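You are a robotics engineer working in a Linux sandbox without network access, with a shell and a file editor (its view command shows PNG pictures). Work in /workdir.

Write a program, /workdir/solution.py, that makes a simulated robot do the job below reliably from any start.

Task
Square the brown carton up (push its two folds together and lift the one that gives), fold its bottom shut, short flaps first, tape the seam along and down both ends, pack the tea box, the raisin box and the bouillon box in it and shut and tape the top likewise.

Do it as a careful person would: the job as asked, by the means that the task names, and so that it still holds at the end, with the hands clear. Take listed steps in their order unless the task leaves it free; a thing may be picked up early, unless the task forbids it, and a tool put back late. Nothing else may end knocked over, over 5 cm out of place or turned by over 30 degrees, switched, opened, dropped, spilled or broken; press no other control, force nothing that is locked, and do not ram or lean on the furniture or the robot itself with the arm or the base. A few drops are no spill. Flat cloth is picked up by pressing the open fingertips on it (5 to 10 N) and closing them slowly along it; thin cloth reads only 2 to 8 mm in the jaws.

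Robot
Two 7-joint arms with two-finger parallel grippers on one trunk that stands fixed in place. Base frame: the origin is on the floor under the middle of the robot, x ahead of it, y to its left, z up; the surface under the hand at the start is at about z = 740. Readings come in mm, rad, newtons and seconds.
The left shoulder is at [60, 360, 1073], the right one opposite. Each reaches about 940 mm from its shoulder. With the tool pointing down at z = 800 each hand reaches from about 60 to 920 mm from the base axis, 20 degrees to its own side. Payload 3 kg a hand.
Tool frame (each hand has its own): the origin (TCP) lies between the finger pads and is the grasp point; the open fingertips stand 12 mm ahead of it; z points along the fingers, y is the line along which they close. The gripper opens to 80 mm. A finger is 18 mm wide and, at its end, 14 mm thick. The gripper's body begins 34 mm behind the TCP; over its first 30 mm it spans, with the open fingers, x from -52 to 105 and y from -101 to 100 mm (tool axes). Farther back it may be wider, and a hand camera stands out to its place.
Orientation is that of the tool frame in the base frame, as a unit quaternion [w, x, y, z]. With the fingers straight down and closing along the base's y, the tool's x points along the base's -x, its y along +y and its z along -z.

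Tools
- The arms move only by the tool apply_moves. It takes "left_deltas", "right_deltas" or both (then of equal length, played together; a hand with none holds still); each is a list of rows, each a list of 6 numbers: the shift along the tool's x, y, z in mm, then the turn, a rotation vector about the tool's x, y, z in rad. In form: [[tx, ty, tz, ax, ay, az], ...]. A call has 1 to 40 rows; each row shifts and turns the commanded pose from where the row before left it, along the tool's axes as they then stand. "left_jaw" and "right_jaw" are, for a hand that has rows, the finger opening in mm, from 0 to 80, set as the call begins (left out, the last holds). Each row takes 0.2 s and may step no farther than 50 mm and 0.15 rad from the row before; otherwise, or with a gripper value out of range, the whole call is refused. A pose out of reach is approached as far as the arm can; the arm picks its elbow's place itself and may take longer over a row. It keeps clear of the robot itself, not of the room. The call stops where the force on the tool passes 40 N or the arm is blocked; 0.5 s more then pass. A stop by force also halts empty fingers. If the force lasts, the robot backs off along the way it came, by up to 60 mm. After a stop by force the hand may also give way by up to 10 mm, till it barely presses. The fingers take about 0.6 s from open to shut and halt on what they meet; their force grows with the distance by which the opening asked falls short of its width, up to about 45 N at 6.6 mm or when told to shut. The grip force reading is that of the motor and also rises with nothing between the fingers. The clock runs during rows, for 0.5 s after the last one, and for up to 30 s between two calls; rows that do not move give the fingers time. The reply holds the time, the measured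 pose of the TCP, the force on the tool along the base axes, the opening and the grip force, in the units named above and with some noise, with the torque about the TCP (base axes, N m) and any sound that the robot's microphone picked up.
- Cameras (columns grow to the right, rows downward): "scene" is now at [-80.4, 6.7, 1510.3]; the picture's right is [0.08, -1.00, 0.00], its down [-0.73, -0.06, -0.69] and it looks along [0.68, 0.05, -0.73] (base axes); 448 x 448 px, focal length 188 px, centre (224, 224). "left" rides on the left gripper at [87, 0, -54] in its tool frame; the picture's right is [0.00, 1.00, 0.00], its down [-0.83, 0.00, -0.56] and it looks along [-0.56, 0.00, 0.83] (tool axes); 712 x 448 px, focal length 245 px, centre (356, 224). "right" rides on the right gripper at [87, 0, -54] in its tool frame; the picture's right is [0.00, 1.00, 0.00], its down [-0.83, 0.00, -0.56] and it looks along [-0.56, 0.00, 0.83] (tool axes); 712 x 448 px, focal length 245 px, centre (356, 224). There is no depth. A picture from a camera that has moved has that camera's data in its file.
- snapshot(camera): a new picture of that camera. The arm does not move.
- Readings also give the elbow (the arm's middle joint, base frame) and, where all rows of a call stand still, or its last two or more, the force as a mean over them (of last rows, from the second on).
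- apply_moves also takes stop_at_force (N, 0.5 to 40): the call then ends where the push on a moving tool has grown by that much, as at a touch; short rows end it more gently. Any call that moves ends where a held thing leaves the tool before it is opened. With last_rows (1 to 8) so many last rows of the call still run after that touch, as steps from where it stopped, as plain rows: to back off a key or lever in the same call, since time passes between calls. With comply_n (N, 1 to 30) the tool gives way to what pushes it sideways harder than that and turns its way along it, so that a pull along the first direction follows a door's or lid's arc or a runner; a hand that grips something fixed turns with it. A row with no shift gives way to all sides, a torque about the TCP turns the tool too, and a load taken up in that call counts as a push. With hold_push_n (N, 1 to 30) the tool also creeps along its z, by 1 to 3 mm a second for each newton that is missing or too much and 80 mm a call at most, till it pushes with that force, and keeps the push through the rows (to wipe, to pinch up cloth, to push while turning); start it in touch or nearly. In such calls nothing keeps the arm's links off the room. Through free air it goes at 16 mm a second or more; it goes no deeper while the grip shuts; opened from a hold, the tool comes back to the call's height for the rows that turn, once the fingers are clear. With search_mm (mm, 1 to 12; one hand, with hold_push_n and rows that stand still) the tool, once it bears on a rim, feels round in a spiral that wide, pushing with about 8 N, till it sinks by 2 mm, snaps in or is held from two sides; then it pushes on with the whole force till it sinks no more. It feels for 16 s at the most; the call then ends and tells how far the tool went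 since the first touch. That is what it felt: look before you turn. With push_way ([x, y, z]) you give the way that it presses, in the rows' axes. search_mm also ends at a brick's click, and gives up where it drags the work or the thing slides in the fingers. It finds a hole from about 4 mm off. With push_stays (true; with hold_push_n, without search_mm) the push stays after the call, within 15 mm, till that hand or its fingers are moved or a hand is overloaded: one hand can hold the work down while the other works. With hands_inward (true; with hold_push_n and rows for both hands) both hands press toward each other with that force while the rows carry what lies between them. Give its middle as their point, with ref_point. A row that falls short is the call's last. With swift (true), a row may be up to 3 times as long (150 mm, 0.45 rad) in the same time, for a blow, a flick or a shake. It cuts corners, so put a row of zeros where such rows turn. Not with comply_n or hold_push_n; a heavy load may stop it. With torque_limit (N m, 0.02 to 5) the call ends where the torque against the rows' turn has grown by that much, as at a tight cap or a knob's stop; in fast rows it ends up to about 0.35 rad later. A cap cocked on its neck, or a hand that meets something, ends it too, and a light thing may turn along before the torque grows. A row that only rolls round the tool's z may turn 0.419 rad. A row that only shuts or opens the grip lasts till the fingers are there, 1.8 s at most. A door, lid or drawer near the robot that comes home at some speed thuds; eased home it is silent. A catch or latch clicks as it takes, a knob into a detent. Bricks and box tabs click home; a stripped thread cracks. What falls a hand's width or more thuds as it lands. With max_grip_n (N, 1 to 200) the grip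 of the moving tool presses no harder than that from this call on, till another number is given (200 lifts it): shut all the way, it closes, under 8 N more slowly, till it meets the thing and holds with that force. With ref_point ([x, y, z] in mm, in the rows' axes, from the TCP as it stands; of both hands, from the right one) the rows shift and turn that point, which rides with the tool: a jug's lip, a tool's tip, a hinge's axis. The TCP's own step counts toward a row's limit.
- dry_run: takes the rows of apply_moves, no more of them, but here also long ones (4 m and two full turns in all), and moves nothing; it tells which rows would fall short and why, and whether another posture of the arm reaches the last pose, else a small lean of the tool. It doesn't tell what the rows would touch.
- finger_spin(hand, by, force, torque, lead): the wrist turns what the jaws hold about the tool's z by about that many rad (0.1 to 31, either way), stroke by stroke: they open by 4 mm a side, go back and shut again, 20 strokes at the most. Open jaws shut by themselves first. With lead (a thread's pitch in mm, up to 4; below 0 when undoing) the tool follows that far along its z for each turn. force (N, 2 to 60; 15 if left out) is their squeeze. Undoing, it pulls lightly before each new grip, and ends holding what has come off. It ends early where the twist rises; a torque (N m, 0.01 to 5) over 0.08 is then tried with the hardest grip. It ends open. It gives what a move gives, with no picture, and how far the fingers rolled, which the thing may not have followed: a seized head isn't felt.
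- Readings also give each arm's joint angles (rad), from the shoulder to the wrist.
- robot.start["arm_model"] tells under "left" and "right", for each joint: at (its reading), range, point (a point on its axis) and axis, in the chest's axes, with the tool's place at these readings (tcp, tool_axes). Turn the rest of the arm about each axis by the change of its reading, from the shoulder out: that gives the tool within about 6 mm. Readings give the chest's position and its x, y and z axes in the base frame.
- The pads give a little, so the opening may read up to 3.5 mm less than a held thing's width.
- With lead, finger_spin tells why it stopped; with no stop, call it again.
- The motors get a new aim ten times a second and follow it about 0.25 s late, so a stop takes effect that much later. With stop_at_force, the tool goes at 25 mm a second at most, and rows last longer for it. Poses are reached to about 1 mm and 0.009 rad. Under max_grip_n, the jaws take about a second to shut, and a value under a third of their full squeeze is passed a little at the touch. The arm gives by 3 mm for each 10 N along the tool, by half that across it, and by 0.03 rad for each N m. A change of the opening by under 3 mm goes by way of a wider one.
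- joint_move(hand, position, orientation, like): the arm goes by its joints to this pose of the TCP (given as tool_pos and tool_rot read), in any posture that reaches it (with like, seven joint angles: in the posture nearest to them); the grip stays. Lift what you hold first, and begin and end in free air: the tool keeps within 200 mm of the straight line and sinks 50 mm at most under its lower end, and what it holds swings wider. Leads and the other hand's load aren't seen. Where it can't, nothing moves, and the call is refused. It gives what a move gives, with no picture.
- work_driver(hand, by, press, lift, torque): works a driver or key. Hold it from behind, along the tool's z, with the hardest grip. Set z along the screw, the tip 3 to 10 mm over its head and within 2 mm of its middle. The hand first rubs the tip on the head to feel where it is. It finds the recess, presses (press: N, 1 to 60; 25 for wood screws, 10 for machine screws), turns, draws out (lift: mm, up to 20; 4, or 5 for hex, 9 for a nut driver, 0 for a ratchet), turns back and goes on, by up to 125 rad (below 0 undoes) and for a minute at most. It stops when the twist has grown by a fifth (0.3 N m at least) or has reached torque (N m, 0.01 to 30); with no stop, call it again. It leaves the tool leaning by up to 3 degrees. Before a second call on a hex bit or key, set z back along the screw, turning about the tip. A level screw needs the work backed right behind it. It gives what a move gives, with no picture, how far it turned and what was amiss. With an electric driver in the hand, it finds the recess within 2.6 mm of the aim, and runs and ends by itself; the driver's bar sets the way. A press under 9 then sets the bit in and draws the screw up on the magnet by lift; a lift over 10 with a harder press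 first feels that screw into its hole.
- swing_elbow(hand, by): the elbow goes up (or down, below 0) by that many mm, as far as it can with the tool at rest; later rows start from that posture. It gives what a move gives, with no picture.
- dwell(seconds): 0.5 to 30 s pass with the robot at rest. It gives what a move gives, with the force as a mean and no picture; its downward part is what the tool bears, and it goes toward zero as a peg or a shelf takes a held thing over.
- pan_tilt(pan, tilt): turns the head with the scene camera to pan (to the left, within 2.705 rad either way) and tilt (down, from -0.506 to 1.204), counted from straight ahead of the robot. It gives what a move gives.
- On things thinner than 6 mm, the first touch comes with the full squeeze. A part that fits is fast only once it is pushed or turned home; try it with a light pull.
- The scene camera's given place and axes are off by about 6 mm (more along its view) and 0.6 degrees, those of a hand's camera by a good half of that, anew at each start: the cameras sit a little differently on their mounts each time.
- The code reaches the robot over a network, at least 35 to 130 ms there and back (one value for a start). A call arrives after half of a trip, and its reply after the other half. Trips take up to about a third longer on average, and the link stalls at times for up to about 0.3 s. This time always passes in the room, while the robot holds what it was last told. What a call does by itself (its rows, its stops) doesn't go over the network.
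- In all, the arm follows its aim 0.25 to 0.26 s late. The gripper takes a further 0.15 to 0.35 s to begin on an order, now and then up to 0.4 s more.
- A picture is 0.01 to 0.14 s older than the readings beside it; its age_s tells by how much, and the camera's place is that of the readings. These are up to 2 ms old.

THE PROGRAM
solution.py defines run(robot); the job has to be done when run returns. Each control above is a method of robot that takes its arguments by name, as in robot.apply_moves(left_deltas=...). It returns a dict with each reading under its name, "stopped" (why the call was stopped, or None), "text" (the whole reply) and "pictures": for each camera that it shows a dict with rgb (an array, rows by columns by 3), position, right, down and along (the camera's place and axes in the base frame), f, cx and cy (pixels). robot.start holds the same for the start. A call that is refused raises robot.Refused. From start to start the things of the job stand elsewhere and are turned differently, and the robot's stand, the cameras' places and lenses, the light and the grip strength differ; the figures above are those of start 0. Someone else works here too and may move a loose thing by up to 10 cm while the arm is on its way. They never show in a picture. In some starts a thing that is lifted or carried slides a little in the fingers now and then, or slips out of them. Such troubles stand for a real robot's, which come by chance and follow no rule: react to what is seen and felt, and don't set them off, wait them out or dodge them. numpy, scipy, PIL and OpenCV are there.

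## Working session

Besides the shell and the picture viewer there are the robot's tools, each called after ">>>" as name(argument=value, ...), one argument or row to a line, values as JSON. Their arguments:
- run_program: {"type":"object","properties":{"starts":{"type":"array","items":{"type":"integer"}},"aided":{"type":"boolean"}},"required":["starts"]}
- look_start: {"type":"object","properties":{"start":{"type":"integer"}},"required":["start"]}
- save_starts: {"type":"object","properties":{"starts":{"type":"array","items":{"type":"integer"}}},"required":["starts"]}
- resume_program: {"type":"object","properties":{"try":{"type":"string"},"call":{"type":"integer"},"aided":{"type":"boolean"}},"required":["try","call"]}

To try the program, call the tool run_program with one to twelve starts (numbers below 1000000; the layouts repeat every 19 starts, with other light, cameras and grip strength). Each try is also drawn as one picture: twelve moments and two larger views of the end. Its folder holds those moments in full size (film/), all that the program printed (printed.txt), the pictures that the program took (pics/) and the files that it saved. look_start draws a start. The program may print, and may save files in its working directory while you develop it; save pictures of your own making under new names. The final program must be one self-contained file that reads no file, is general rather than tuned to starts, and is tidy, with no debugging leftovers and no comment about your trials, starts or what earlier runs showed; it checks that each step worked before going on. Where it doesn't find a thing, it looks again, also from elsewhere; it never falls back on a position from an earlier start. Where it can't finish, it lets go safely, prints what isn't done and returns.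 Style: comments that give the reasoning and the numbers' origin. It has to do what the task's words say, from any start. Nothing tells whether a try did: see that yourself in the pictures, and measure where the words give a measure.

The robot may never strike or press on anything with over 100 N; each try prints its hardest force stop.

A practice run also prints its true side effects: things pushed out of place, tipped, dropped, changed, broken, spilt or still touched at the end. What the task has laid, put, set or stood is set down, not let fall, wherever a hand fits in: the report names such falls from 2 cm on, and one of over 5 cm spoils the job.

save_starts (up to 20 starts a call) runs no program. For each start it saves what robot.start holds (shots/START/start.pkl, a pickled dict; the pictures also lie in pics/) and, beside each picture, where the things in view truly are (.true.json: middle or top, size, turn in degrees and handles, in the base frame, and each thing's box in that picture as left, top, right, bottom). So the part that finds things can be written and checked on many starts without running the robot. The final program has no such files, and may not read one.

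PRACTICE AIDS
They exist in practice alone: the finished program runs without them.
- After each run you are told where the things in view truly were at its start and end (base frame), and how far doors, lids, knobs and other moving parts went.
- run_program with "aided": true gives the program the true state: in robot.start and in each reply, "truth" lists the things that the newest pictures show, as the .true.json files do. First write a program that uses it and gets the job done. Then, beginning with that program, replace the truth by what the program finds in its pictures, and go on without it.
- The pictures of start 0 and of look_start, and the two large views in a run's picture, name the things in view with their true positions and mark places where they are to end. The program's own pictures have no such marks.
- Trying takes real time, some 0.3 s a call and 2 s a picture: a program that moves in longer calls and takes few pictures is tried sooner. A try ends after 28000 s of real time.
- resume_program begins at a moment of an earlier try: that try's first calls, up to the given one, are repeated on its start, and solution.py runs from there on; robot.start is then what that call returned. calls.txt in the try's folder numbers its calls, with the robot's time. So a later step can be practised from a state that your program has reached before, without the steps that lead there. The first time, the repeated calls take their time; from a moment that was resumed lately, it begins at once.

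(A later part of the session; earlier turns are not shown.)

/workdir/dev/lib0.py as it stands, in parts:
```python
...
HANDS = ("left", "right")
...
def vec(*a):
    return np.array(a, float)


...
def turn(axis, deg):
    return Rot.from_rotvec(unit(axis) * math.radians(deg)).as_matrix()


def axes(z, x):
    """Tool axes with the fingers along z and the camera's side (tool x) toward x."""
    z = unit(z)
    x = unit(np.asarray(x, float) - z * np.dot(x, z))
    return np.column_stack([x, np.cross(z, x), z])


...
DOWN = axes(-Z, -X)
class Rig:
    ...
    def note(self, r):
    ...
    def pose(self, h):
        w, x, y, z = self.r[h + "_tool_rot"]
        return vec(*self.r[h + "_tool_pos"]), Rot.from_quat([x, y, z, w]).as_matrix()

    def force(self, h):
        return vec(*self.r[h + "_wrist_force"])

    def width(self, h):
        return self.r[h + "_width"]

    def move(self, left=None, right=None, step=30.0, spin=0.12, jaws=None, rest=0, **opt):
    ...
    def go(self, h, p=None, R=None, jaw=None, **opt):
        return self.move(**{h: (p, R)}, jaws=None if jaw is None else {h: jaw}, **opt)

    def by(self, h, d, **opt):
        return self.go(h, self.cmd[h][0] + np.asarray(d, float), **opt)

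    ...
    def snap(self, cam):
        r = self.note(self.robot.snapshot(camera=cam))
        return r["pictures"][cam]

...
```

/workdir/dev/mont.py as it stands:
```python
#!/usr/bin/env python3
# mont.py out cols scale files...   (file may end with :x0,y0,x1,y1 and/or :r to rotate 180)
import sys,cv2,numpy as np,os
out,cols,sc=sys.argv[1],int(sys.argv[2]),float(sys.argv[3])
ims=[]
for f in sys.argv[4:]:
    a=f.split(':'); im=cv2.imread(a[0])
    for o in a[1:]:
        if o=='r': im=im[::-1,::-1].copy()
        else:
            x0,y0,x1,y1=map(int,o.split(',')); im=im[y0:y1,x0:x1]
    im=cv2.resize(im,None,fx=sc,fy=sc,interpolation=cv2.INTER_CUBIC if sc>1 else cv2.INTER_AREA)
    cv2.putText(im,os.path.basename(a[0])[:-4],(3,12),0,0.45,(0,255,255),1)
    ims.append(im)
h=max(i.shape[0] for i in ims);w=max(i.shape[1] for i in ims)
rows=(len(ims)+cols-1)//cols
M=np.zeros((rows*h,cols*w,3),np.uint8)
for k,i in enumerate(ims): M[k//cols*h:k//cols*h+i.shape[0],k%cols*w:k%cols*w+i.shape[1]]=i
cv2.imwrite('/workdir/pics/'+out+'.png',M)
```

View /workdir/pics/m.png

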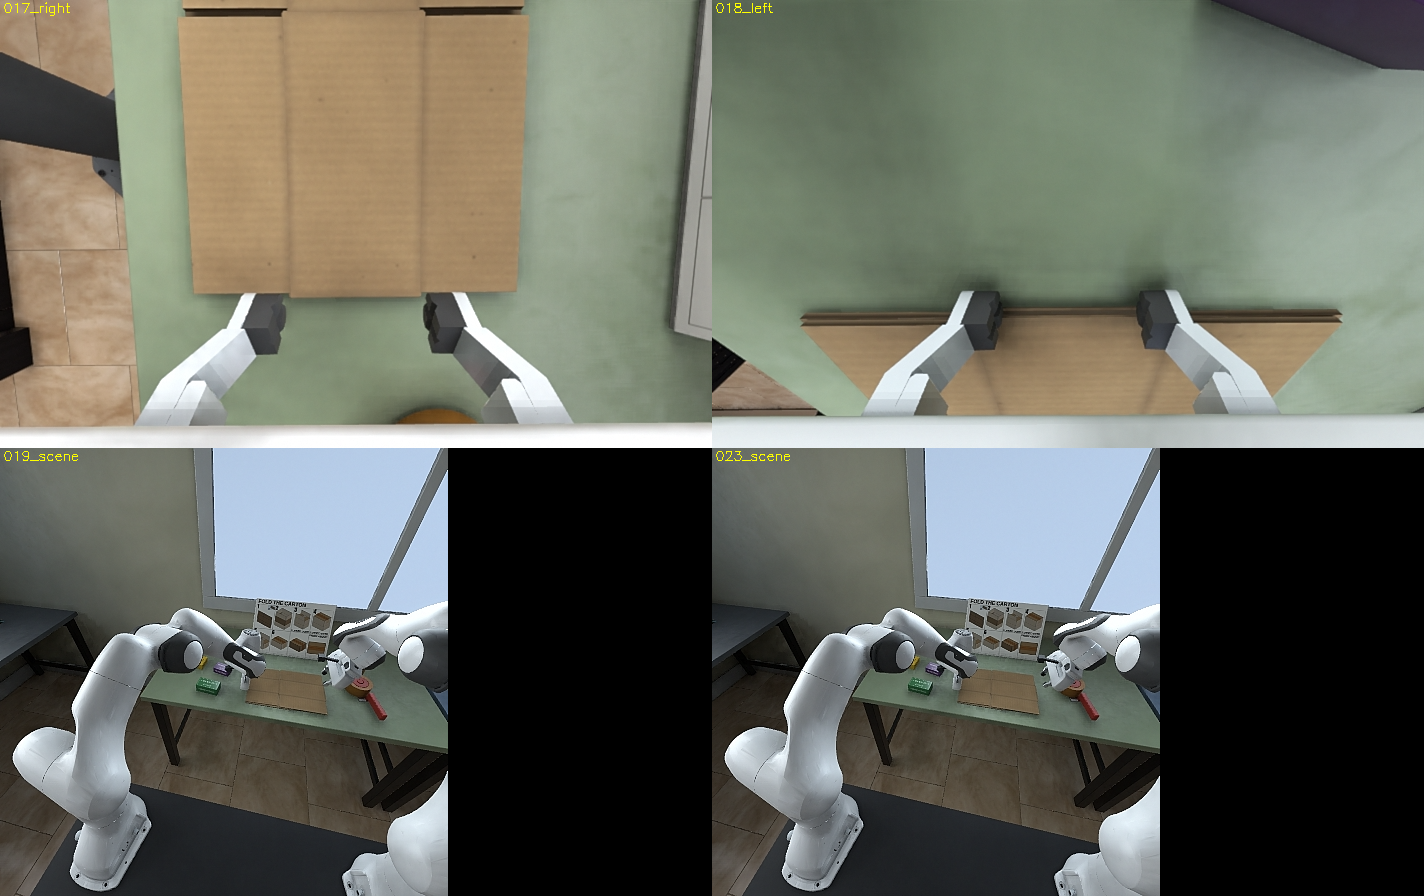

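```bash
cd /workdir/dev && cat > dbg.py <<'E'

import builtins
_log = open("log.txt", "w", buffering=1)
def print(*a):
    builtins.print(*a, file=_log)
_last = {}
def tr(g, full=False):
    s = ""
    for k, e in sorted(g.truth.items()):
        if e["t"] != g.r["time"]:
            continue
        if "now" in e:
            v = "".join(w[0] for w in k.split()[2:]).upper().replace("BF", "b").replace("TF", "t") + f"={round(e['now'])} "
        elif k != "leaflet":
            v = f"{k.split()[-1 if 'box' not in k else 0]}{[int(v) for v in e.get('centre', e.get('top'))]}y{e.get('yaw', 0):.0f}{'t%s' % e['tilt'] if e.get('tilt') else ''}".replace(" ", "") + " "
        else:
            continue
        if full or _last.get(k) != v:
            s += v
        _last[k] = v
    return s
def iv(v):
    return "(" + ",".join(str(int(round(x))) for x in v) + ")"
def say(self, tag, hands=HANDS):
    s = f"[{self.r['time']:.0f}] {tag}:"
    for h in ([hands] if isinstance(hands, str) else hands):
        p, R = self.pose(h)
        a = math.degrees(Rot.from_matrix(R.T @ self.cmd[h][1]).magnitude())
        e = p - self.cmd[h][0]
        s += f" {h[0].upper()}{iv(p)}" + (f"e{iv(e)}" if np.linalg.norm(e) > 3 else "") + (f"a{a:.0f}" if a > 1.5 else "") + f"F{iv(self.force(h))}w{self.width(h):.0f}"
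    if self.r["stopped"]:
        t = str(self.r["stopped"])
        s += " TOUCH" if "as much as was asked" in t else " STOP " + t[:130]
    for k in self.r:
        if "sound" in k or "hear" in k or "short" in k:
            s += f" {k}={self.r[k]}"
    print(s + " | " + tr(self))
Rig.say = say
E
cat > e4.py <<'E'

def run(robot):
    g = Rig(robot)
    RL=axes(-Z,Y); RR=axes([0,0.5,-0.866],Y)
    g.move(left=([720,90,850],RL),right=([720,-340,850],RR),jaws={'left':60,'right':60})
    g.move(left=([720,85,753],RL),right=([720,-330,757],RR),step=15)
    g.go('left',[720,69,752]); g.say('l')
    g.go('right',[720,-300,756.5],stop_at_force=5,step=2); g.say('touch')
    p0=g.cmd['right'][0].copy()
    for a in (2,4,8,12,16,20,30,40):
        t=math.radians(a)
        g.go('right',p0+[0,150*(1-math.cos(t))+7,150*(math.sin(t)-math.sin(math.radians(2)))],step=4,rest=2); g.say(f'a{a}')
    g.snap('right'); g.snap('scene')
    g.by('right',[0,-30,0],step=3); g.say('back')
    g.note(robot.dwell(seconds=5)); g.say('w')
E
cat > last.sh <<'E'
#!/bin/bash
# last.sh N cols scale : log + montage of last N pics
cd /workdir; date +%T; d=$(ls -d runs/* | tail -1); echo $d; cat $(find $d -name log.txt)
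rm -f pics/m.png
if [ -n "$1" ]; then dev/mont.py m ${2:-2} ${3:-0.8} $(ls $d/pics/*.png | tail -$1); fi
E
chmod +x last.sh; cat lib0.py dbg.py e4.py > ../solution.py
```

```text
(no output)
```

>>> run_program(
  starts=[13],
  aided=true,
)

```text
start 13: the program ran to its end; ended at 33 s after 16 calls; force stops 0; side effects: carton back is still touched; carton left is still touched; picture: runs/007_start13/film.png
truly, at the start (base frame, mm): brown carton middle [720.0, -45.0, 742.0], turned -90.0 degrees; tea box middle [642.0, 246.0, 760.0], turned -97.0 degrees; brown carton inside top [675.0, -45.0, 818.0], turned -90.0 degrees; raisin box middle [784.0, 206.0, 755.0], turned -105.0 degrees; bouillon box middle [813.0, 333.0, 756.0], turned -7.0 degrees; brown carton back bottom flap middle [631.0, -195.0, 751.0], turned to 0.0 degrees (shut 90.0, open 0.0); brown carton back wall middle [720.0, -195.0, 751.0], turned to 178.0 degrees (shut 90.0, open 0.0); brown carton front bottom flap middle [631.0, -45.0, 742.0], turned to 0.0 degrees (shut 90.0, open 0.0); brown carton left bottom flap middle [635.0, -15.0, 748.0], turned to 0.0 degrees (shut 90.0, open 0.0); brown carton left wall middle [720.0, -15.0, 748.0], turned to 2.0 degrees (shut 90.0, open 0.0); brown carton back top flap middle [809.0, -195.0, 751.0], turned to 0.0 degrees (shut 90.0, open 0.0); brown carton front top flap middle [809.0, -45.0, 742.0], turned to 0.0 degrees (shut 90.0, open 0.0); brown carton left top flap middle [805.0, -15.0, 748.0], turned to 0.0 degrees (shut 90.0, open 0.0); red tape gun middle [754.0, -466.0, 769.0], turned 10.0 degrees
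truly, at the end (base frame, mm): brown carton middle [720.0, -38.0, 768.0], turned -90.0 degrees; tea box middle [642.0, 246.0, 760.0], turned -97.0 degrees; brown carton inside top [675.0, -19.0, 842.0], turned -90.0 degrees; raisin box middle [784.0, 206.0, 755.0], turned -105.0 degrees; bouillon box middle [813.0, 333.0, 756.0], turned -7.0 degrees; brown carton left wall middle [720.0, -8.0, 767.0], turned to 2.2 degrees (shut 90.0, open 0.0); brown carton left bottom flap middle [635.0, -7.0, 767.0], turned to 0.0 degrees (shut 90.0, open 0.0); brown carton left top flap middle [805.0, -8.0, 767.0], turned to 0.0 degrees (shut 90.0, open 0.0); brown carton back wall middle [720.0, -181.0, 815.0], turned to 177.8 degrees (shut 90.0, open 0.0); brown carton front bottom flap middle [631.0, -38.0, 768.0], turned to 0.0 degrees (shut 90.0, open 0.0); brown carton front top flap middle [809.0, -38.0, 768.0], turned to -0.0 degrees (shut 90.0, open 0.0); brown carton back bottom flap middle [631.0, -181.0, 815.0], turned to 0.0 degrees (shut 90.0, open 0.0); brown carton back top flap middle [809.0, -181.0, 815.0], turned to 0.0 degrees (shut 90.0, open 0.0); red tape gun middle [754.0, -466.0, 769.0], turned 10.0 degrees; leaflet middle [1079.0, -120.0, 873.0], turned -90.0 degrees
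truly, parts that move: brown carton back bottom flap turns from 90 (shut) to 0 (open) degrees: 0 at the start, 0 to 0 on the way, 0 at the end; brown carton back wall turns from 90 (shut) to 0 (open) degrees: 178 at the start, 177.8 to 178 on the way, 177.8 at the end; brown carton front bottom flap turns from 90 (shut) to 0 (open) degrees: 0 at the start, 0 to 0 on the way, 0 at the end; brown carton left bottom flap turns from 90 (shut) to 0 (open) degrees: 0 at the start, 0 to 0 on the way, 0 at the end; brown carton left wall turns from 90 (shut) to 0 (open) degrees: 2 at the start, 2 to 2.2 on the way, 2.2 at the end; brown carton back top flap turns from 90 (shut) to 0 (open) degrees: 0 at the start, 0 to 0 on the way, 0 at the end; brown carton front top flap turns from 90 (shut) to 0 (open) degrees: 0 at the start, 0 to 0 on the way, -0 at the end; brown carton left top flap turns from 90 (shut) to 0 (open) degrees: 0 at the start, 0 to 0 on the way, 0 at the end
```

```bash
/workdir/dev/last.sh 2
```

```text
15:40:32
runs/007_start13
[6] l: L(720,71,753)F(0,1,0)w60 R(719,-331,757)F(0,0,0)w60 | bouillon[813,333,756]y-7 carton[720,-45,742]y-90 Bb=0 Bt=0 BW=178 Fb=0 Ft=0 inside[675,-45,818]y-90 Lb=0 Lt=0 LW=2 raisin[784,206,755]y-105 gun[754,-466,769]y10 tea[642,246,760]y-97 
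[10] touch: L(720,73,753)e(0,4,1)F(-2,1,0)w60 R(719,-309,756)F(0,-2,1)w60 TOUCH | carton[720,-41,742]y-90 inside[675,-41,818]y-90 
[11] a2: L(720,76,753)e(0,7,1)F(0,5,0)w60 R(721,-306,757)e(2,-4,1)F(0,-6,1)w60 | carton[721,-38,742]y-90 inside[676,-38,818]y-90 
[13] a4: L(720,76,753)e(0,7,1)F(-1,6,1)w60 R(720,-306,763)e(1,-4,2)F(1,-6,0)w60 | carton[720,-38,743]y-90t1 inside[676,-36,820]y-90 
[14] a8: L(720,76,753)e(0,7,1)F(0,6,2)w60 R(720,-305,774)e(1,-4,2)F(0,-6,0)w60 | carton[721,-37,747]y-90t3 inside[676,-34,823]y-90 
[16] a12: L(720,77,753)e(0,8,1)F(0,8,1)w60 R(720,-304,784)e(1,-4,2)F(1,-8,0)w60 | carton[721,-37,749]y-90t4 inside[676,-31,826]y-90 
[18] a16: L(720,78,753)e(0,9,1)F(-1,9,1)w60 R(720,-302,794)e(1,-6,2)F(0,-10,1)w60 | carton[721,-36,752]y-90t6 inside[676,-28,829]y-90 
[19] a20: L(720,79,753)e(0,10,1)F(-1,11,1)w60 R(721,-300,803)e(1,-7,1)F(1,-12,0)w60 | carton[721,-35,755]y-90t7 inside[676,-25,831]y-90 
[22] a30: L(721,81,753)e(1,12,1)F(-1,15,1)w60 R(722,-293,830)e(2,-10,4)F(0,-16,3)w60 | carton[722,-32,763]y-90t12 inside[677,-16,838]y-90 
[24] a40: L(722,84,753)e(2,15,1)F(0,20,2)w60 R(723,-283,852)e(4,-16,5)F(0,-24,7)w60 | carton[723,-27,769]y-90t15 inside[678,-6,843]y-90 
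[27] back: L(719,73,753)e(-1,4,1)F(0,1,-1)w60 R(720,-296,848)F(-1,-1,0)w60 | carton[720,-38,768]y-90t15 inside[675,-19,842]y-90 
[33] w: L(720,73,753)e(0,4,1)F(0,1,-1)w60 R(720,-296,848)F(0,-2,0)w60 | 
```

```bash
cd /workdir/dev && cat > e4.py <<'E'

def run(robot):
    g = Rig(robot)
    RL=axes(-Z,Y); RR=axes([0,0.5,-0.866],Y)
    g.move(left=([720,90,850],RL),right=([720,-340,850],RR),jaws={'left':60,'right':60})
    g.move(left=([720,85,753],RL),right=([720,-330,757],RR),step=15)
    g.go('left',[720,69,752]); g.say('l')
    g.go('right',[720,-300,756.5],stop_at_force=5,step=2); g.say('touch')
    g.by('right',[0,10,0]);
    g.by('right',[0,3,15],step=4); g.say('lift')
    ang=lambda: g.truth['brown carton left wall']['now']
    for i in range(14):
        g.move(left=(g.cmd['left'][0]-2.5*Y,None),right=(g.cmd['right'][0]+2.5*Y,None),rest=2); g.say(f'p{i}')
        if abs(g.force('right')[1])>35 or ang()>5: break
    g.snap('right'); g.snap('left')
    for i in range(8):
        g.by('right',[0,2,8],step=4,rest=2); g.say('up')
    g.snap('right'); g.snap('scene')
    g.by('right',[0,-50,0],step=3); g.say('back')
    g.note(robot.dwell(seconds=5)); g.say('w')
E
cat lib0.py dbg.py e4.py > ../solution.py
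```

```text
(no output)
```

>>> run_program(
  starts=[13],
  aided=true,
)

```text
start 13: the program ran to its end; ended at 36 s after 21 calls; force stops 0; side effects: none; picture: runs/008_start13/film.png
truly, at the start (base frame, mm): brown carton middle [720.0, -45.0, 742.0], turned -90.0 degrees; tea box middle [642.0, 246.0, 760.0], turned -97.0 degrees; brown carton inside top [675.0, -45.0, 818.0], turned -90.0 degrees; raisin box middle [784.0, 206.0, 755.0], turned -105.0 degrees; bouillon box middle [813.0, 333.0, 756.0], turned -7.0 degrees; brown carton back bottom flap middle [631.0, -195.0, 751.0], turned to 0.0 degrees (shut 90.0, open 0.0); brown carton back wall middle [720.0, -195.0, 751.0], turned to 178.0 degrees (shut 90.0, open 0.0); brown carton front bottom flap middle [631.0, -45.0, 742.0], turned to 0.0 degrees (shut 90.0, open 0.0); brown carton left bottom flap middle [635.0, -15.0, 748.0], turned to 0.0 degrees (shut 90.0, open 0.0); brown carton left wall middle [720.0, -15.0, 748.0], turned to 2.0 degrees (shut 90.0, open 0.0); brown carton back top flap middle [809.0, -195.0, 751.0], turned to 0.0 degrees (shut 90.0, open 0.0); brown carton front top flap middle [809.0, -45.0, 742.0], turned to 0.0 degrees (shut 90.0, open 0.0); brown carton left top flap middle [805.0, -15.0, 748.0], turned to 0.0 degrees (shut 90.0, open 0.0); red tape gun middle [754.0, -466.0, 769.0], turned 10.0 degrees
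truly, at the end (base frame, mm): brown carton middle [720.0, -46.0, 742.0], turned -90.0 degrees; tea box middle [642.0, 246.0, 760.0], turned -97.0 degrees; brown carton inside top [675.0, -45.0, 818.0], turned -90.0 degrees; raisin box middle [784.0, 206.0, 755.0], turned -105.0 degrees; bouillon box middle [813.0, 333.0, 756.0], turned -7.0 degrees; brown carton left wall middle [720.0, -15.0, 756.0], turned to 8.1 degrees (shut 90.0, open 0.0); brown carton left bottom flap middle [635.0, -14.0, 756.0], turned to 0.0 degrees (shut 90.0, open 0.0); brown carton left top flap middle [805.0, -15.0, 756.0], turned to 0.0 degrees (shut 90.0, open 0.0); brown carton front bottom flap middle [631.0, -45.0, 742.0], turned to 0.0 degrees (shut 90.0, open 0.0); brown carton front top flap middle [808.0, -46.0, 742.0], turned to 0.0 degrees (shut 90.0, open 0.0); brown carton back wall middle [719.0, -194.0, 767.0], turned to 171.9 degrees (shut 90.0, open 0.0); brown carton right bottom flap middle [634.0, -225.0, 752.0], turned to -0.0 degrees (shut 90.0, open 0.0); red tape gun middle [754.0, -466.0, 769.0], turned 10.0 degrees; brown carton back top flap middle [808.0, -194.0, 767.0], turned to 0.0 degrees (shut 90.0, open 0.0); brown carton back bottom flap middle [630.0, -194.0, 767.0], turned to 0.0 degrees (shut 90.0, open 0.0); leaflet middle [1079.0, -120.0, 873.0], turned -90.0 degrees
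truly, parts that move: brown carton back bottom flap turns from 90 (shut) to 0 (open) degrees: 0 at the start, 0 to 0 on the way, 0 at the end; brown carton back wall turns from 90 (shut) to 0 (open) degrees: 178 at the start, 144.6 to 178 on the way, 171.9 at the end; brown carton front bottom flap turns from 90 (shut) to 0 (open) degrees: 0 at the start, 0 to 0 on the way, 0 at the end; brown carton left bottom flap turns from 90 (shut) to 0 (open) degrees: 0 at the start, 0 to 0 on the way, 0 at the end; brown carton left wall turns from 90 (shut) to 0 (open) degrees: 2 at the start, 2 to 35.4 on the way, 8.1 at the end; brown carton back top flap turns from 90 (shut) to 0 (open) degrees: 0 at the start, 0 to 0 on the way, 0 at the end; brown carton front top flap turns from 90 (shut) to 0 (open) degrees: 0 at the start, 0 to 0 on the way, 0 at the end; brown carton left top flap turns from 90 (shut) to 0 (open) degrees: 0 at the start, 0 to 0 on the way, 0 at the end
```

```bash
/workdir/dev/last.sh 4
```

```text
15:42:20
runs/008_start13
[6] l: L(720,70,754)F(0,0,0)w60 R(719,-331,757)F(0,0,0)w60 | bouillon[813,333,756]y-7 carton[720,-45,742]y-90 Bb=0 Bt=0 BW=178 Fb=0 Ft=0 inside[675,-45,818]y-90 Lb=0 Lt=0 LW=2 raisin[784,206,755]y-105 gun[754,-466,769]y10 tea[642,246,760]y-97 
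[10] touch: L(720,72,753)e(0,4,1)F(0,1,0)w60 R(720,-310,756)F(0,0,0)w60 TOUCH | carton[720,-41,742]y-90 inside[675,-41,818]y-90 
[12] lift: L(721,78,753)e(1,9,1)F(-1,10,0)w60 R(720,-303,773)e(0,-7,2)F(0,-11,1)w60 | carton[721,-35,747]y-90t3 inside[676,-32,823]y-90 
[13] p0: L(721,78,753)e(1,11,1)F(-1,15,1)w60 R(721,-303,773)e(1,-9,2)F(0,-15,1)w60 | carton[721,-36,742]y-90 BW=172 inside[677,-36,818]y-90 LW=8 
[15] up: L(721,78,753)e(1,11,1)F(-1,16,2)w60 R(721,-301,781)e(2,-9,2)F(-1,-16,2)w60 | BW=168 LW=12 
[17] up: L(721,78,753)e(1,12,1)F(-1,15,2)w60 R(721,-300,789)e(2,-9,2)F(0,-17,2)w60 | BW=165 LW=15 
[18] up: L(721,78,753)e(1,12,1)F(1,16,2)w60 R(722,-297,798)e(2,-9,2)F(-2,-15,3)w60 | carton[722,-36,742]y-90 BW=162 LW=18 
[20] up: L(721,78,753)e(1,11,1)F(0,15,2)w60 R(722,-294,806)e(3,-8,3)F(0,-12,3)w60 | BW=158 LW=22 
[22] up: L(721,77,753)e(1,11,1)F(1,14,3)w60 R(722,-291,814)e(2,-7,3)F(0,-11,3)w60 | carton[722,-37,742]y-90 BW=155 inside[677,-37,818]y-90 LW=25 
[23] up: L(721,76,753)e(1,10,1)F(0,11,1)w60 R(721,-288,822)e(1,-6,2)F(0,-9,4)w60 | carton[721,-39,742]y-90 BW=151 inside[676,-38,818]y-90 LW=29 
[25] up: L(721,75,753)e(1,9,1)F(-1,10,1)w60 R(720,-285,829)e(1,-5,2)F(1,-8,2)w60 | carton[721,-40,742]y-90 BW=148 inside[676,-40,818]y-90 LW=32 
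[26] up: L(720,74,753)e(0,7,1)F(0,8,0)w60 R(720,-282,836)e(1,-4,1)F(0,-6,2)w60 | carton[721,-41,742]y-90 BW=145 inside[676,-41,818]y-90 LW=35 
[31] back: L(720,70,753)e(0,3,1)F(0,0,0)w60 R(720,-327,837)F(0,0,0)w60 | carton[720,-46,742]y-90 BW=172 inside[675,-45,818]y-90 LW=8 Rb=0 
[36] w: L(719,70,753)e(-1,3,1)F(0,0,0)w60 R(720,-327,837)F(0,0,0)w60 | 
```

```bash
cd /workdir/dev && cat > e5.py <<'E'

def tip(P, R, at):
    return np.asarray(P,float) - R @ vec(*at), R
def run(robot):
    g = Rig(robot)
    x=720; yA=60
    RL=lambda t: turn(X,-t)@axes(-Z,Y)      # leans toward +y
    RR=lambda t: turn(X,-t)@axes(-Z,-Y)
    E=(-9,0,12)
    g.move(left=tip([x,yA+15,850],RL(0),E),right=tip([x,yA-375,850],RR(0),E),jaws={'left':60,'right':60})
    g.move(left=tip([x,yA+10,741],RL(0),E),right=tip([x,yA-370,741],RR(0),E),step=15); g.say('down')
    g.move(left=tip([x,yA-12,741],RL(0),E),right=tip([x,yA-348,741],RR(0),E),step=4); g.say('in')
    g.move(right=tip([x,yA-347,760],RR(0),E),step=3,rest=10); g.say('lift')
    for th in (20,35,50,65,80,90,100,110,115):
        t=math.radians(th)
        pre=np.interp(th,[10,20,35,60],[12,9,5,2])
        h=np.interp(th,[20,90,115],[1,9,35]); tilt=np.interp(th,[20,90,115],[0,22,44])
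        A=[x,yA-pre+2*math.sin(t)+(max(0,-h/math.tan(t))),740+h]
        B=[x,yA-210-150*math.cos(t)+pre,743+150*math.sin(t)+6]
        g.move(left=tip(A,RL(tilt),E),right=tip(B,RR(th*0.33),(-9,0,3)),step=6,spin=0.05); g.say(f'th{th}')
    g.snap('scene')
    for th in (105,95,85,75):
        t=math.radians(th)
        B=[x,yA-210-150*math.cos(t),743+150*math.sin(t)+6]
        g.move(right=tip(B,RR(th*0.33),(-9,0,3)),step=6,spin=0.05); g.say(f'th{th}')
    g.move(left=(g.cmd['left'][0]+[0,30,100],None),right=(g.cmd['right'][0]+[0,-60,60],None)); g.say('off')
    for s in (2,10,30):
        g.note(robot.dwell(seconds=s)); g.say('w')
E
cat lib0.py dbg.py e5.py > ../solution.py
```

```text
(no output)
```

>>> run_program(
  starts=[13],
  aided=true,
)

```text
start 13: the program ran to its end; ended at 82 s after 22 calls; force stops 1, the hardest at 41 N; side effects: none; picture: runs/009_start13/film.png
truly, at the start (base frame, mm): brown carton middle [720.0, -45.0, 742.0], turned -90.0 degrees; tea box middle [642.0, 246.0, 760.0], turned -97.0 degrees; brown carton inside top [675.0, -45.0, 818.0], turned -90.0 degrees; raisin box middle [784.0, 206.0, 755.0], turned -105.0 degrees; bouillon box middle [813.0, 333.0, 756.0], turned -7.0 degrees; brown carton back bottom flap middle [631.0, -195.0, 751.0], turned to 0.0 degrees (shut 90.0, open 0.0); brown carton back wall middle [720.0, -195.0, 751.0], turned to 178.0 degrees (shut 90.0, open 0.0); brown carton front bottom flap middle [631.0, -45.0, 742.0], turned to 0.0 degrees (shut 90.0, open 0.0); brown carton left bottom flap middle [635.0, -15.0, 748.0], turned to 0.0 degrees (shut 90.0, open 0.0); brown carton left wall middle [720.0, -15.0, 748.0], turned to 2.0 degrees (shut 90.0, open 0.0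); brown carton back top flap middle [809.0, -195.0, 751.0], turned to 0.0 degrees (shut 90.0, open 0.0); brown carton front top flap middle [809.0, -45.0, 742.0], turned to 0.0 degrees (shut 90.0, open 0.0); brown carton left top flap middle [805.0, -15.0, 748.0], turned to 0.0 degrees (shut 90.0, open 0.0); red tape gun middle [754.0, -466.0, 769.0], turned 10.0 degrees
truly, at the end (base frame, mm): brown carton middle [720.0, -44.0, 742.0], turned -90.0 degrees; tea box middle [642.0, 246.0, 760.0], turned -97.0 degrees; brown carton inside top [675.0, -44.0, 818.0], turned -90.0 degrees; raisin box middle [784.0, 206.0, 755.0], turned -105.0 degrees; bouillon box middle [813.0, 333.0, 756.0], turned -7.0 degrees; brown carton left wall middle [720.0, -14.0, 748.0], turned to 2.0 degrees (shut 90.0, open 0.0); brown carton left bottom flap middle [635.0, -14.0, 748.0], turned to 0.2 degrees (shut 90.0, open 0.0); brown carton left top flap middle [805.0, -14.0, 748.0], turned to 0.2 degrees (shut 90.0, open 0.0); brown carton back wall middle [720.0, -194.0, 751.0], turned to 178.0 degrees (shut 90.0, open 0.0); brown carton front bottom flap middle [631.0, -44.0, 742.0], turned to 0.0 degrees (shut 90.0, open 0.0); brown carton front top flap middle [809.0, -44.0, 742.0], turned to 0.0 degrees (shut 90.0, open 0.0); brown carton right bottom flap middle [635.0, -224.0, 744.0], turned to -0.0 degrees (shut 90.0, open 0.0); brown carton back bottom flap middle [631.0, -194.0, 751.0], turned to 0.4 degrees (shut 90.0, open 0.0); brown carton back top flap middle [809.0, -194.0, 751.0], turned to 0.5 degrees (shut 90.0, open 0.0); red tape gun middle [754.0, -466.0, 769.0], turned 10.0 degrees; leaflet middle [1079.0, -120.0, 873.0], turned -90.0 degrees
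truly, parts that move: brown carton back bottom flap turns from 90 (shut) to 0 (open) degrees: 0 at the start, 0 to 0.4 on the way, 0.4 at the end; brown carton back wall turns from 90 (shut) to 0 (open) degrees: 178 at the start, 177.9 to 178 on the way, 178 at the end; brown carton front bottom flap turns from 90 (shut) to 0 (open) degrees: 0 at the start, 0 to 0 on the way, 0 at the end; brown carton left bottom flap turns from 90 (shut) to 0 (open) degrees: 0 at the start, 0 to 0.2 on the way, 0.2 at the end; brown carton left wall turns from 90 (shut) to 0 (open) degrees: 2 at the start, 2 to 2.1 on the way, 2 at the end; brown carton back top flap turns from 90 (shut) to 0 (open) degrees: 0 at the start, 0 to 0.5 on the way, 0.5 at the end; brown carton front top flap turns from 90 (shut) to 0 (open) degrees: 0 at the start, 0 to 0 on the way, 0 at the end; brown carton left top flap turns from 90 (shut) to 0 (open) degrees: 0 at the start, 0 to 0.2 on the way, 0.2 at the end
```

```bash
/workdir/dev/last.sh 1
```

```text
15:45:11
runs/009_start13
[6] down: L(720,81,755)F(-1,0,0)w60 R(718,-320,752)F(-1,0,3)w60 | bouillon[813,333,756]y-7 carton[720,-45,742]y-90 Bb=0 Bt=0 BW=178 Fb=0 Ft=0 inside[675,-45,818]y-90 Lb=0 Lt=0 LW=2 raisin[784,206,755]y-105 gun[754,-466,769]y10 tea[642,246,760]y-97 
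[8] in: L(722,68,755)e(2,12,2)F(-2,22,7)w60 R(720,-308,753)e(0,-11,0)F(0,-20,-1)w60 | carton[722,-45,742]y-90 inside[677,-45,818]y-90 
[12] lift: L(723,69,755)e(3,12,2)F(-1,22,7)w60 R(720,-308,772)e(0,-12,0)F(-1,-22,0)w60 | carton[722,-44,748]y-90t3 inside[678,-40,824]y-90 
[14] th20: L(723,70,755)e(3,9,2)F(-1,18,4)w60 R(719,-302,805)e(-1,-12,0)F(1,-21,2)w60 | carton[722,-43,757]y-90t8 inside[677,-31,833]y-90 
[16] th35: L(722,76,754)e(2,10,0)F(0,18,1)w60 R(720,-289,840)e(0,-13,1)F(0,-22,4)w60 | carton[722,-36,767]y-90t14 inside[677,-17,841]y-90 
[18] th50: L(723,85,754)e(3,16,-1)F(0,27,-2)w60 R(722,-270,875)e(2,-19,6)F(-1,-34,12)w60 | carton[723,-25,777]y-90t19 inside[678,1,849]y-90 
[19] th65: L(723,86,754)F(0,2,2)w60 R(722,-267,877)F(0,0,0)w60 STOP stopped in row 2 (right hand): the force on the tool passed its limit at 41 N (the readings are from after the stop); the commande | carton[721,-32,742]y-91 inside[677,-31,819]y-91 
[24] th80: L(720,72,756)F(0,0,1)w60 R(721,-184,903)F(1,1,0)w60 | carton[720,-43,742]y-90 inside[676,-43,818]y-90 
[25] th90: L(720,72,756)F(0,0,3)w60 R(721,-158,906)e(1,-4,0)F(0,0,0)w60 | carton[720,-44,742]y-90 inside[675,-44,818]y-90 
[27] th100: L(720,76,764)F(0,0,0)w60 R(720,-130,902)F(1,0,-1)w60 | 
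[28] th110: L(721,86,773)F(0,0,0)w60 R(720,-104,898)F(0,0,0)w60 | 
[30] th115: L(720,90,777)F(0,-1,0)w60 R(720,-93,893)e(0,-3,0)F(1,0,1)w60 | 
[32] th105: L(720,89,777)F(-1,0,0)w60 R(721,-120,900)e(1,-3,-2)F(0,1,-1)w60 | 
[33] th95: L(720,89,777)F(0,-1,0)w60 R(720,-147,906)e(0,-4,0)F(1,-1,1)w60 | 
[35] th85: L(720,89,777)F(0,0,0)w60 R(719,-173,905)e(-1,-3,0)F(0,0,0)w60 | 
[36] th75: L(720,90,777)F(1,1,0)w60 R(721,-197,900)F(0,0,0)w60 | 
[38] off: L(717,121,877)F(1,0,-1)w60 R(718,-259,961)e(-2,-3,1)F(0,0,0)w60 | 
[40] w: L(717,121,877)F(0,0,0)w60 R(718,-259,961)e(-2,-3,1)F(-1,-1,1)w60 | 
[51] w: L(717,121,877)F(0,0,0)w60 R(718,-259,961)e(-2,-3,1)F(0,0,0)w60 | 
[82] w: L(717,121,877)F(0,0,0)w60 R(718,-259,961)e(-2,-3,1)F(-1,0,0)w60 | 
```

```bash
cd /workdir/dev && python3 - <<'E'
s=open('e5.py').read()
a=s.index("    g.move(left=tip([x,yA+15"); b=s.index("    for th in (20")
s=s[:a]+'''    g.move(left=tip([x,yA+15,850],RL(4),E),right=tip([x,yA-375,850],RR(12),E),jaws={'left':60,'right':60})
    g.move(left=tip([x,yA+10,739],RL(4),E),right=tip([x,yA-370,746],RR(12),E),step=15); g.say('down')
    g.move(left=tip([x,yA-11,739],RL(4),E),right=tip([x,yA-351,746],RR(12),E),step=4); g.say('in')
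    g.move(right=tip([x,yA-350,762],RR(12),E),step=3,rest=5); g.say('lift')
'''+s[b:]
s=s.replace("[1,9,35]","[-1,9,35]").replace("[0,22,44]","[4,22,44]").replace("RR(th*0.33)","RR(10+th*0.25)").replace("(-9,0,3)","(-9,0,5)")
open('e5.py','w').write(s)
E
cat lib0.py dbg.py e5.py > ../solution.py
```

```text
(no output)
```

>>> run_program(
  starts=[13],
  aided=true,
)

```text
start 13: the program ran to its end; ended at 79 s after 22 calls; force stops 1, the hardest at 40 N; side effects: none; picture: runs/010_start13/film.png
truly, at the start (base frame, mm): brown carton middle [720.0, -45.0, 742.0], turned -90.0 degrees; tea box middle [642.0, 246.0, 760.0], turned -97.0 degrees; brown carton inside top [675.0, -45.0, 818.0], turned -90.0 degrees; raisin box middle [784.0, 206.0, 755.0], turned -105.0 degrees; bouillon box middle [813.0, 333.0, 756.0], turned -7.0 degrees; brown carton back bottom flap middle [631.0, -195.0, 751.0], turned to 0.0 degrees (shut 90.0, open 0.0); brown carton back wall middle [720.0, -195.0, 751.0], turned to 178.0 degrees (shut 90.0, open 0.0); brown carton front bottom flap middle [631.0, -45.0, 742.0], turned to 0.0 degrees (shut 90.0, open 0.0); brown carton left bottom flap middle [635.0, -15.0, 748.0], turned to 0.0 degrees (shut 90.0, open 0.0); brown carton left wall middle [720.0, -15.0, 748.0], turned to 2.0 degrees (shut 90.0, open 0.0); brown carton back top flap middle [809.0, -195.0, 751.0], turned to 0.0 degrees (shut 90.0, open 0.0); brown carton front top flap middle [809.0, -45.0, 742.0], turned to 0.0 degrees (shut 90.0, open 0.0); brown carton left top flap middle [805.0, -15.0, 748.0], turned to 0.0 degrees (shut 90.0, open 0.0); red tape gun middle [754.0, -466.0, 769.0], turned 10.0 degrees
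truly, at the end (base frame, mm): brown carton middle [721.0, -66.0, 742.0], turned -90.0 degrees; tea box middle [642.0, 246.0, 760.0], turned -97.0 degrees; brown carton inside top [676.0, -66.0, 818.0], turned -90.0 degrees; raisin box middle [784.0, 206.0, 755.0], turned -105.0 degrees; bouillon box middle [813.0, 333.0, 756.0], turned -7.0 degrees; brown carton left wall middle [721.0, 14.0, 815.0], turned to 69.3 degrees (shut 90.0, open 0.0); brown carton left bottom flap middle [636.0, 14.0, 815.0], turned to 0.0 degrees (shut 90.0, open 0.0); brown carton left top flap middle [806.0, 15.0, 815.0], turned to 0.0 degrees (shut 90.0, open 0.0); brown carton back wall middle [721.0, -119.0, 886.0], turned to 110.7 degrees (shut 90.0, open 0.0); brown carton right wall middle [721.0, -199.0, 813.0], turned to 69.3 degrees (shut 90.0, open 0.0); brown carton back bottom flap middle [632.0, -119.0, 886.0], turned to 0.0 degrees (shut 90.0, open 0.0); brown carton right bottom flap middle [636.0, -199.0, 813.0], turned to -0.0 degrees (shut 90.0, open 0.0); brown carton back top flap middle [810.0, -119.0, 886.0], turned to 0.0 degrees (shut 90.0, open 0.0); brown carton right top flap middle [806.0, -199.0, 813.0], turned to 0.0 degrees (shut 90.0, open 0.0); brown carton front bottom flap middle [632.0, -66.0, 742.0], turned to 0.2 degrees (shut 90.0, open 0.0); brown carton front top flap middle [810.0, -66.0, 742.0], turned to 0.1 degrees (shut 90.0, open 0.0)
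truly, parts that move: brown carton back bottom flap turns from 90 (shut) to 0 (open) degrees: 0 at the start, 0 to 0 on the way, 0 at the end; brown carton back wall turns from 90 (shut) to 0 (open) degrees: 178 at the start, 54.1 to 178 on the way, 110.7 at the end; brown carton front bottom flap turns from 90 (shut) to 0 (open) degrees: 0 at the start, 0 to 0.2 on the way, 0.2 at the end; brown carton left bottom flap turns from 90 (shut) to 0 (open) degrees: 0 at the start, 0 to 0 on the way, 0 at the end; brown carton left wall turns from 90 (shut) to 0 (open) degrees: 2 at the start, 2 to 125.9 on the way, 69.3 at the end; brown carton back top flap turns from 90 (shut) to 0 (open) degrees: 0 at the start, 0 to 0 on the way, 0 at the end; brown carton front top flap turns from 90 (shut) to 0 (open) degrees: 0 at the start, 0 to 0.1 on the way, 0.1 at the end; brown carton left top flap turns from 90 (shut) to 0 (open) degrees: 0 at the start, 0 to 0 on the way, 0 at the end
```

```bash
/workdir/dev/last.sh 1
```

```text
15:47:08
runs/010_start13
[6] down: L(720,82,753)F(0,0,1)w60 R(718,-317,760)F(-1,0,0)w60 STOP stopped in row 8 (left hand): the force on the tool passed its limit at 40 N (the readings are from after the stop); the commanded | bouillon[813,333,756]y-7 carton[720,-45,742]y-90 Bb=0 Bt=0 BW=178 Fb=0 Ft=0 inside[675,-45,818]y-90 Lb=0 Lt=0 LW=2 raisin[784,206,755]y-105 gun[754,-466,769]y10 tea[642,246,760]y-97 
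[8] in: L(722,69,753)e(2,10,2)F(-1,17,7)w60 R(720,-308,759)e(0,-10,-1)F(0,-15,2)w60 | carton[721,-46,742]y-90 inside[677,-45,819]y-90 
[11] lift: L(722,69,753)e(2,10,2)F(-2,18,7)w60 R(720,-307,776)e(0,-11,0)F(0,-17,0)w60 | carton[721,-46,746]y-90t3 inside[677,-42,823]y-90 
[13] th20: L(722,70,753)e(2,6,3)F(0,10,5)w60 R(720,-296,808)e(0,-7,1)F(-1,-11,2)w60 | carton[721,-45,742]y-90 BW=159 inside[676,-45,819]y-90 LW=21 
[15] th35: L(722,71,753)e(2,4,2)F(-2,8,4)w60 R(720,-279,842)e(0,-4,-1)F(0,-6,2)w60 | BW=144 inside[676,-46,819]y-90 LW=36 
[17] th50: L(721,71,754)F(1,3,0)w60 R(720,-252,872)F(-1,-2,1)w60 | carton[720,-46,743]y-90t1 BW=129 inside[675,-47,820]y-90 LW=51 
[19] th65: L(720,72,754)F(1,2,-2)w60 R(721,-219,894)F(0,-3,3)w60 | carton[721,-47,744]y-90t1 BW=114 inside[676,-48,820]y-90 LW=66 
[21] th80: L(721,76,757)e(1,4,1)F(-1,10,1)w60 R(721,-183,907)e(1,-4,1)F(0,-8,6)w60 | carton[721,-54,742]y-90 BW=98 inside[677,-54,818]y-90 LW=82 
[22] th90: L(720,73,756)F(0,3,-2)w60 R(720,-155,908)F(0,-3,0)w60 | carton[720,-85,745]y-90 BW=76 inside[676,-84,822]y-90 LW=104 
[24] th100: L(721,78,766)F(-1,4,-1)w60 R(721,-127,904)F(-1,-3,1)w60 | carton[720,-81,756]y-90t4 BW=62 inside[676,-86,833]y-90 LW=118 
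[26] th110: L(721,86,774)F(0,1,-1)w60 R(721,-100,900)F(0,0,2)w60 | carton[720,-64,757]y-90t8 BW=58 inside[676,-75,832]y-90 LW=122 
[27] th115: L(721,90,779)F(0,1,-1)w60 R(720,-89,895)F(0,-1,4)w60 | carton[720,-64,756]y-90t8 BW=54 inside[675,-74,832]y-90 LW=126 
[29] th105: L(721,91,779)F(0,0,0)w60 R(721,-114,904)F(-2,1,6)w60 | carton[721,-66,742]y-90 BW=71 inside[677,-66,819]y-90 LW=109 Rb=0 Rt=0 RW=109 
[30] th95: L(721,91,779)F(0,0,0)w60 R(720,-142,911)e(0,0,3)F(-1,1,7)w60 | BW=82 inside[677,-66,818]y-90 LW=98 RW=98 
[32] th85: L(721,91,779)F(-1,0,1)w60 R(720,-168,912)e(0,1,5)F(2,-1,10)w60 | BW=91 inside[676,-66,818]y-90 LW=89 RW=89 
[34] th75: L(721,91,779)F(0,1,0)w60 R(721,-194,909)e(1,1,6)F(-4,-3,14)w60 | BW=101 inside[676,-66,819]y-90 LW=79 RW=79 
[35] off: L(718,121,879)F(-1,1,1)w60 R(718,-255,964)F(0,0,-1)w60 | BW=111 inside[676,-66,818]y-90 LW=69 RW=69 
[38] w: L(719,122,879)F(-1,1,0)w60 R(718,-255,964)F(0,0,0)w60 | 
[48] w: L(719,122,879)F(0,0,0)w60 R(718,-255,964)F(0,0,0)w60 | 
[79] w: L(719,122,879)F(0,0,-1)w60 R(718,-255,964)F(0,0,0)w60 | 
```

```bash
cd /workdir/dev && cat >> lib0.py <<'E'


def tip(P, R, at):
    return np.asarray(P, float) - R @ vec(*at), R
E
cat > e6.py <<'E'

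def run(robot):
    g = Rig(robot)
    g.move(left=([520,150,950],DOWN),right=([700,-150,980],DOWN),jaws={'left':0,'right':0}); g.snap('scene'); g.snap('left'); g.say('s')
    T=lambda n: g.truth['brown carton'+n]
    for th in (90,100,110):
        c=vec(*T('')['centre']); th0=T(' left wall')['now']
        if th0>88: break
        top=lambda a: c+[0,-150*math.cos(math.radians(a)),150*math.sin(math.radians(a))+5+12]
        g.go('right',top(th0)+[0,0,8]); g.by('right',[0,0,-15],stop_at_force=2,step=2); g.say('t','right')
        d=g.cmd['right'][0]-top(th0)-[0,0,2]
        g.move(right=[(top(a)+d,None) for a in np.linspace(th0+1,th,6)],step=5,rest=3); g.say(f'th{th}','right'); print(g.force('right'))
        g.by('right',[0,0,40],step=5,rest=5); g.say('up','right')
    g.go('right',[600,-300,1000])
    c=vec(*T('')['centre'])
    # left bottom flap: vertical hinge
    h='left'
    pv=vec(*T(' left bottom flap')['pivot']); print(pv)
    def at(a,r=45,off=0):
        t=math.radians(a); d=vec(-math.cos(t),-math.sin(t),0); n=vec(math.sin(t),-math.cos(t),0)
        yaw=np.interp(a,[0,70,120],[-50,0,0])
        R=turn(Z,yaw)@axes([1,0,-0.7],-X)
        return tip(pv+d*r-n*(2+off),R,(0,0,12))
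    g.move(left=[(at(0,off=40)[0]+[0,0,100],at(0)[1]),at(0,off=40)]); g.snap('left'); g.say('f0',h)
    a0=0
    for a in (20,45,70,90,105,120):
        g.move(left=[at(b) for b in np.linspace(a0,a,5)],step=6,rest=4); g.say(f'f{a}',h); print(g.force(h))
        g.move(left=[at(b) for b in np.linspace(a,a-60,4)],step=10,rest=3); g.say('rel',h)
        a0=a-60
    g.note(robot.dwell(seconds=20)); g.say('w',h)
    g.snap('left')
E
cat lib0.py dbg.py e6.py > ../solution.py; tail -5 ../runs/010_start13/calls.txt
```

```text
18 33.5 s apply_moves
19 35.0 s apply_moves
20 37.6 s dwell
21 48.2 s dwell
22 78.9 s dwell
```

>>> resume_program(
  try="010_start13",
  call=19,
  aided=true,
)

```text
start 13: the program ran to its end; ended at 143 s after 32 calls; force stops 1, the hardest at 40 N; side effects: none; picture: runs/011_start13/film.png
truly, at the start (base frame, mm): brown carton middle [720.0, -45.0, 742.0], turned -90.0 degrees; tea box middle [642.0, 246.0, 760.0], turned -97.0 degrees; brown carton inside top [675.0, -45.0, 818.0], turned -90.0 degrees; raisin box middle [784.0, 206.0, 755.0], turned -105.0 degrees; bouillon box middle [813.0, 333.0, 756.0], turned -7.0 degrees; brown carton back bottom flap middle [631.0, -195.0, 751.0], turned to 0.0 degrees (shut 90.0, open 0.0); brown carton back wall middle [720.0, -195.0, 751.0], turned to 178.0 degrees (shut 90.0, open 0.0); brown carton front bottom flap middle [631.0, -45.0, 742.0], turned to 0.0 degrees (shut 90.0, open 0.0); brown carton left bottom flap middle [635.0, -15.0, 748.0], turned to 0.0 degrees (shut 90.0, open 0.0); brown carton left wall middle [720.0, -15.0, 748.0], turned to 2.0 degrees (shut 90.0, open 0.0); brown carton back top flap middle [809.0, -195.0, 751.0], turned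 to 0.0 degrees (shut 90.0, open 0.0); brown carton front top flap middle [809.0, -45.0, 742.0], turned to 0.0 degrees (shut 90.0, open 0.0); brown carton left top flap middle [805.0, -15.0, 748.0], turned to 0.0 degrees (shut 90.0, open 0.0); red tape gun middle [754.0, -466.0, 769.0], turned 10.0 degrees
truly, at the end (base frame, mm): brown carton middle [764.0, -85.0, 742.0], turned -94.0 degrees; tea box middle [642.0, 246.0, 760.0], turned -97.0 degrees; brown carton inside top [719.0, -82.0, 818.0], turned -94.0 degrees; raisin box middle [784.0, 206.0, 755.0], turned -105.0 degrees; bouillon box middle [813.0, 333.0, 756.0], turned -7.0 degrees; brown carton left bottom flap middle [684.0, -16.0, 805.0], turned to 0.5 degrees (shut 90.0, open 0.0); brown carton front bottom flap middle [675.0, -78.0, 742.0], turned to 0.2 degrees (shut 90.0, open 0.0); brown carton left wall middle [768.0, -23.0, 806.0], turned to 54.1 degrees (shut 90.0, open 0.0); brown carton back bottom flap middle [669.0, -166.0, 867.0], turned to 0.0 degrees (shut 90.0, open 0.0); brown carton right bottom flap middle [668.0, -229.0, 803.0], turned to -0.0 degrees (shut 90.0, open 0.0); brown carton left top flap middle [853.0, -29.0, 806.0], turned to 0.0 degrees (shut 90.0, open 0.0); brown carton back wall middle [757.0, -173.0, 867.0], turned to 125.9 degrees (shut 90.0, open 0.0); brown carton front top flap middle [852.0, -92.0, 742.0], turned to 0.1 degrees (shut 90.0, open 0.0); brown carton right wall middle [752.0, -235.0, 803.0], turned to 54.1 degrees (shut 90.0, open 0.0); brown carton back top flap middle [846.0, -179.0, 867.0], turned to 0.0 degrees (shut 90.0, open 0.0); brown carton right top flap middle [837.0, -241.0, 803.0], turned to 0.0 degrees (shut 90.0, open 0.0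)
truly, parts that move: brown carton back bottom flap turns from 90 (shut) to 0 (open) degrees: 0 at the start, 0 to 0 on the way, 0 at the end; brown carton back wall turns from 90 (shut) to 0 (open) degrees: 178 at the start, 54.1 to 178 on the way, 125.9 at the end; brown carton front bottom flap turns from 90 (shut) to 0 (open) degrees: 0 at the start, 0 to 0.2 on the way, 0.2 at the end; brown carton left bottom flap turns from 90 (shut) to 0 (open) degrees: 0 at the start, 0 to 0.5 on the way, 0.5 at the end; brown carton left wall turns from 90 (shut) to 0 (open) degrees: 2 at the start, 2 to 125.9 on the way, 54.1 at the end; brown carton back top flap turns from 90 (shut) to 0 (open) degrees: 0 at the start, 0 to 0 on the way, 0 at the end; brown carton front top flap turns from 90 (shut) to 0 (open) degrees: 0 at the start, 0 to 0.1 on the way, 0.1 at the end; brown carton left top flap turns from 90 (shut) to 0 (open) degrees: 0 at the start, 0 to 0 on the way, 0 at the end
```

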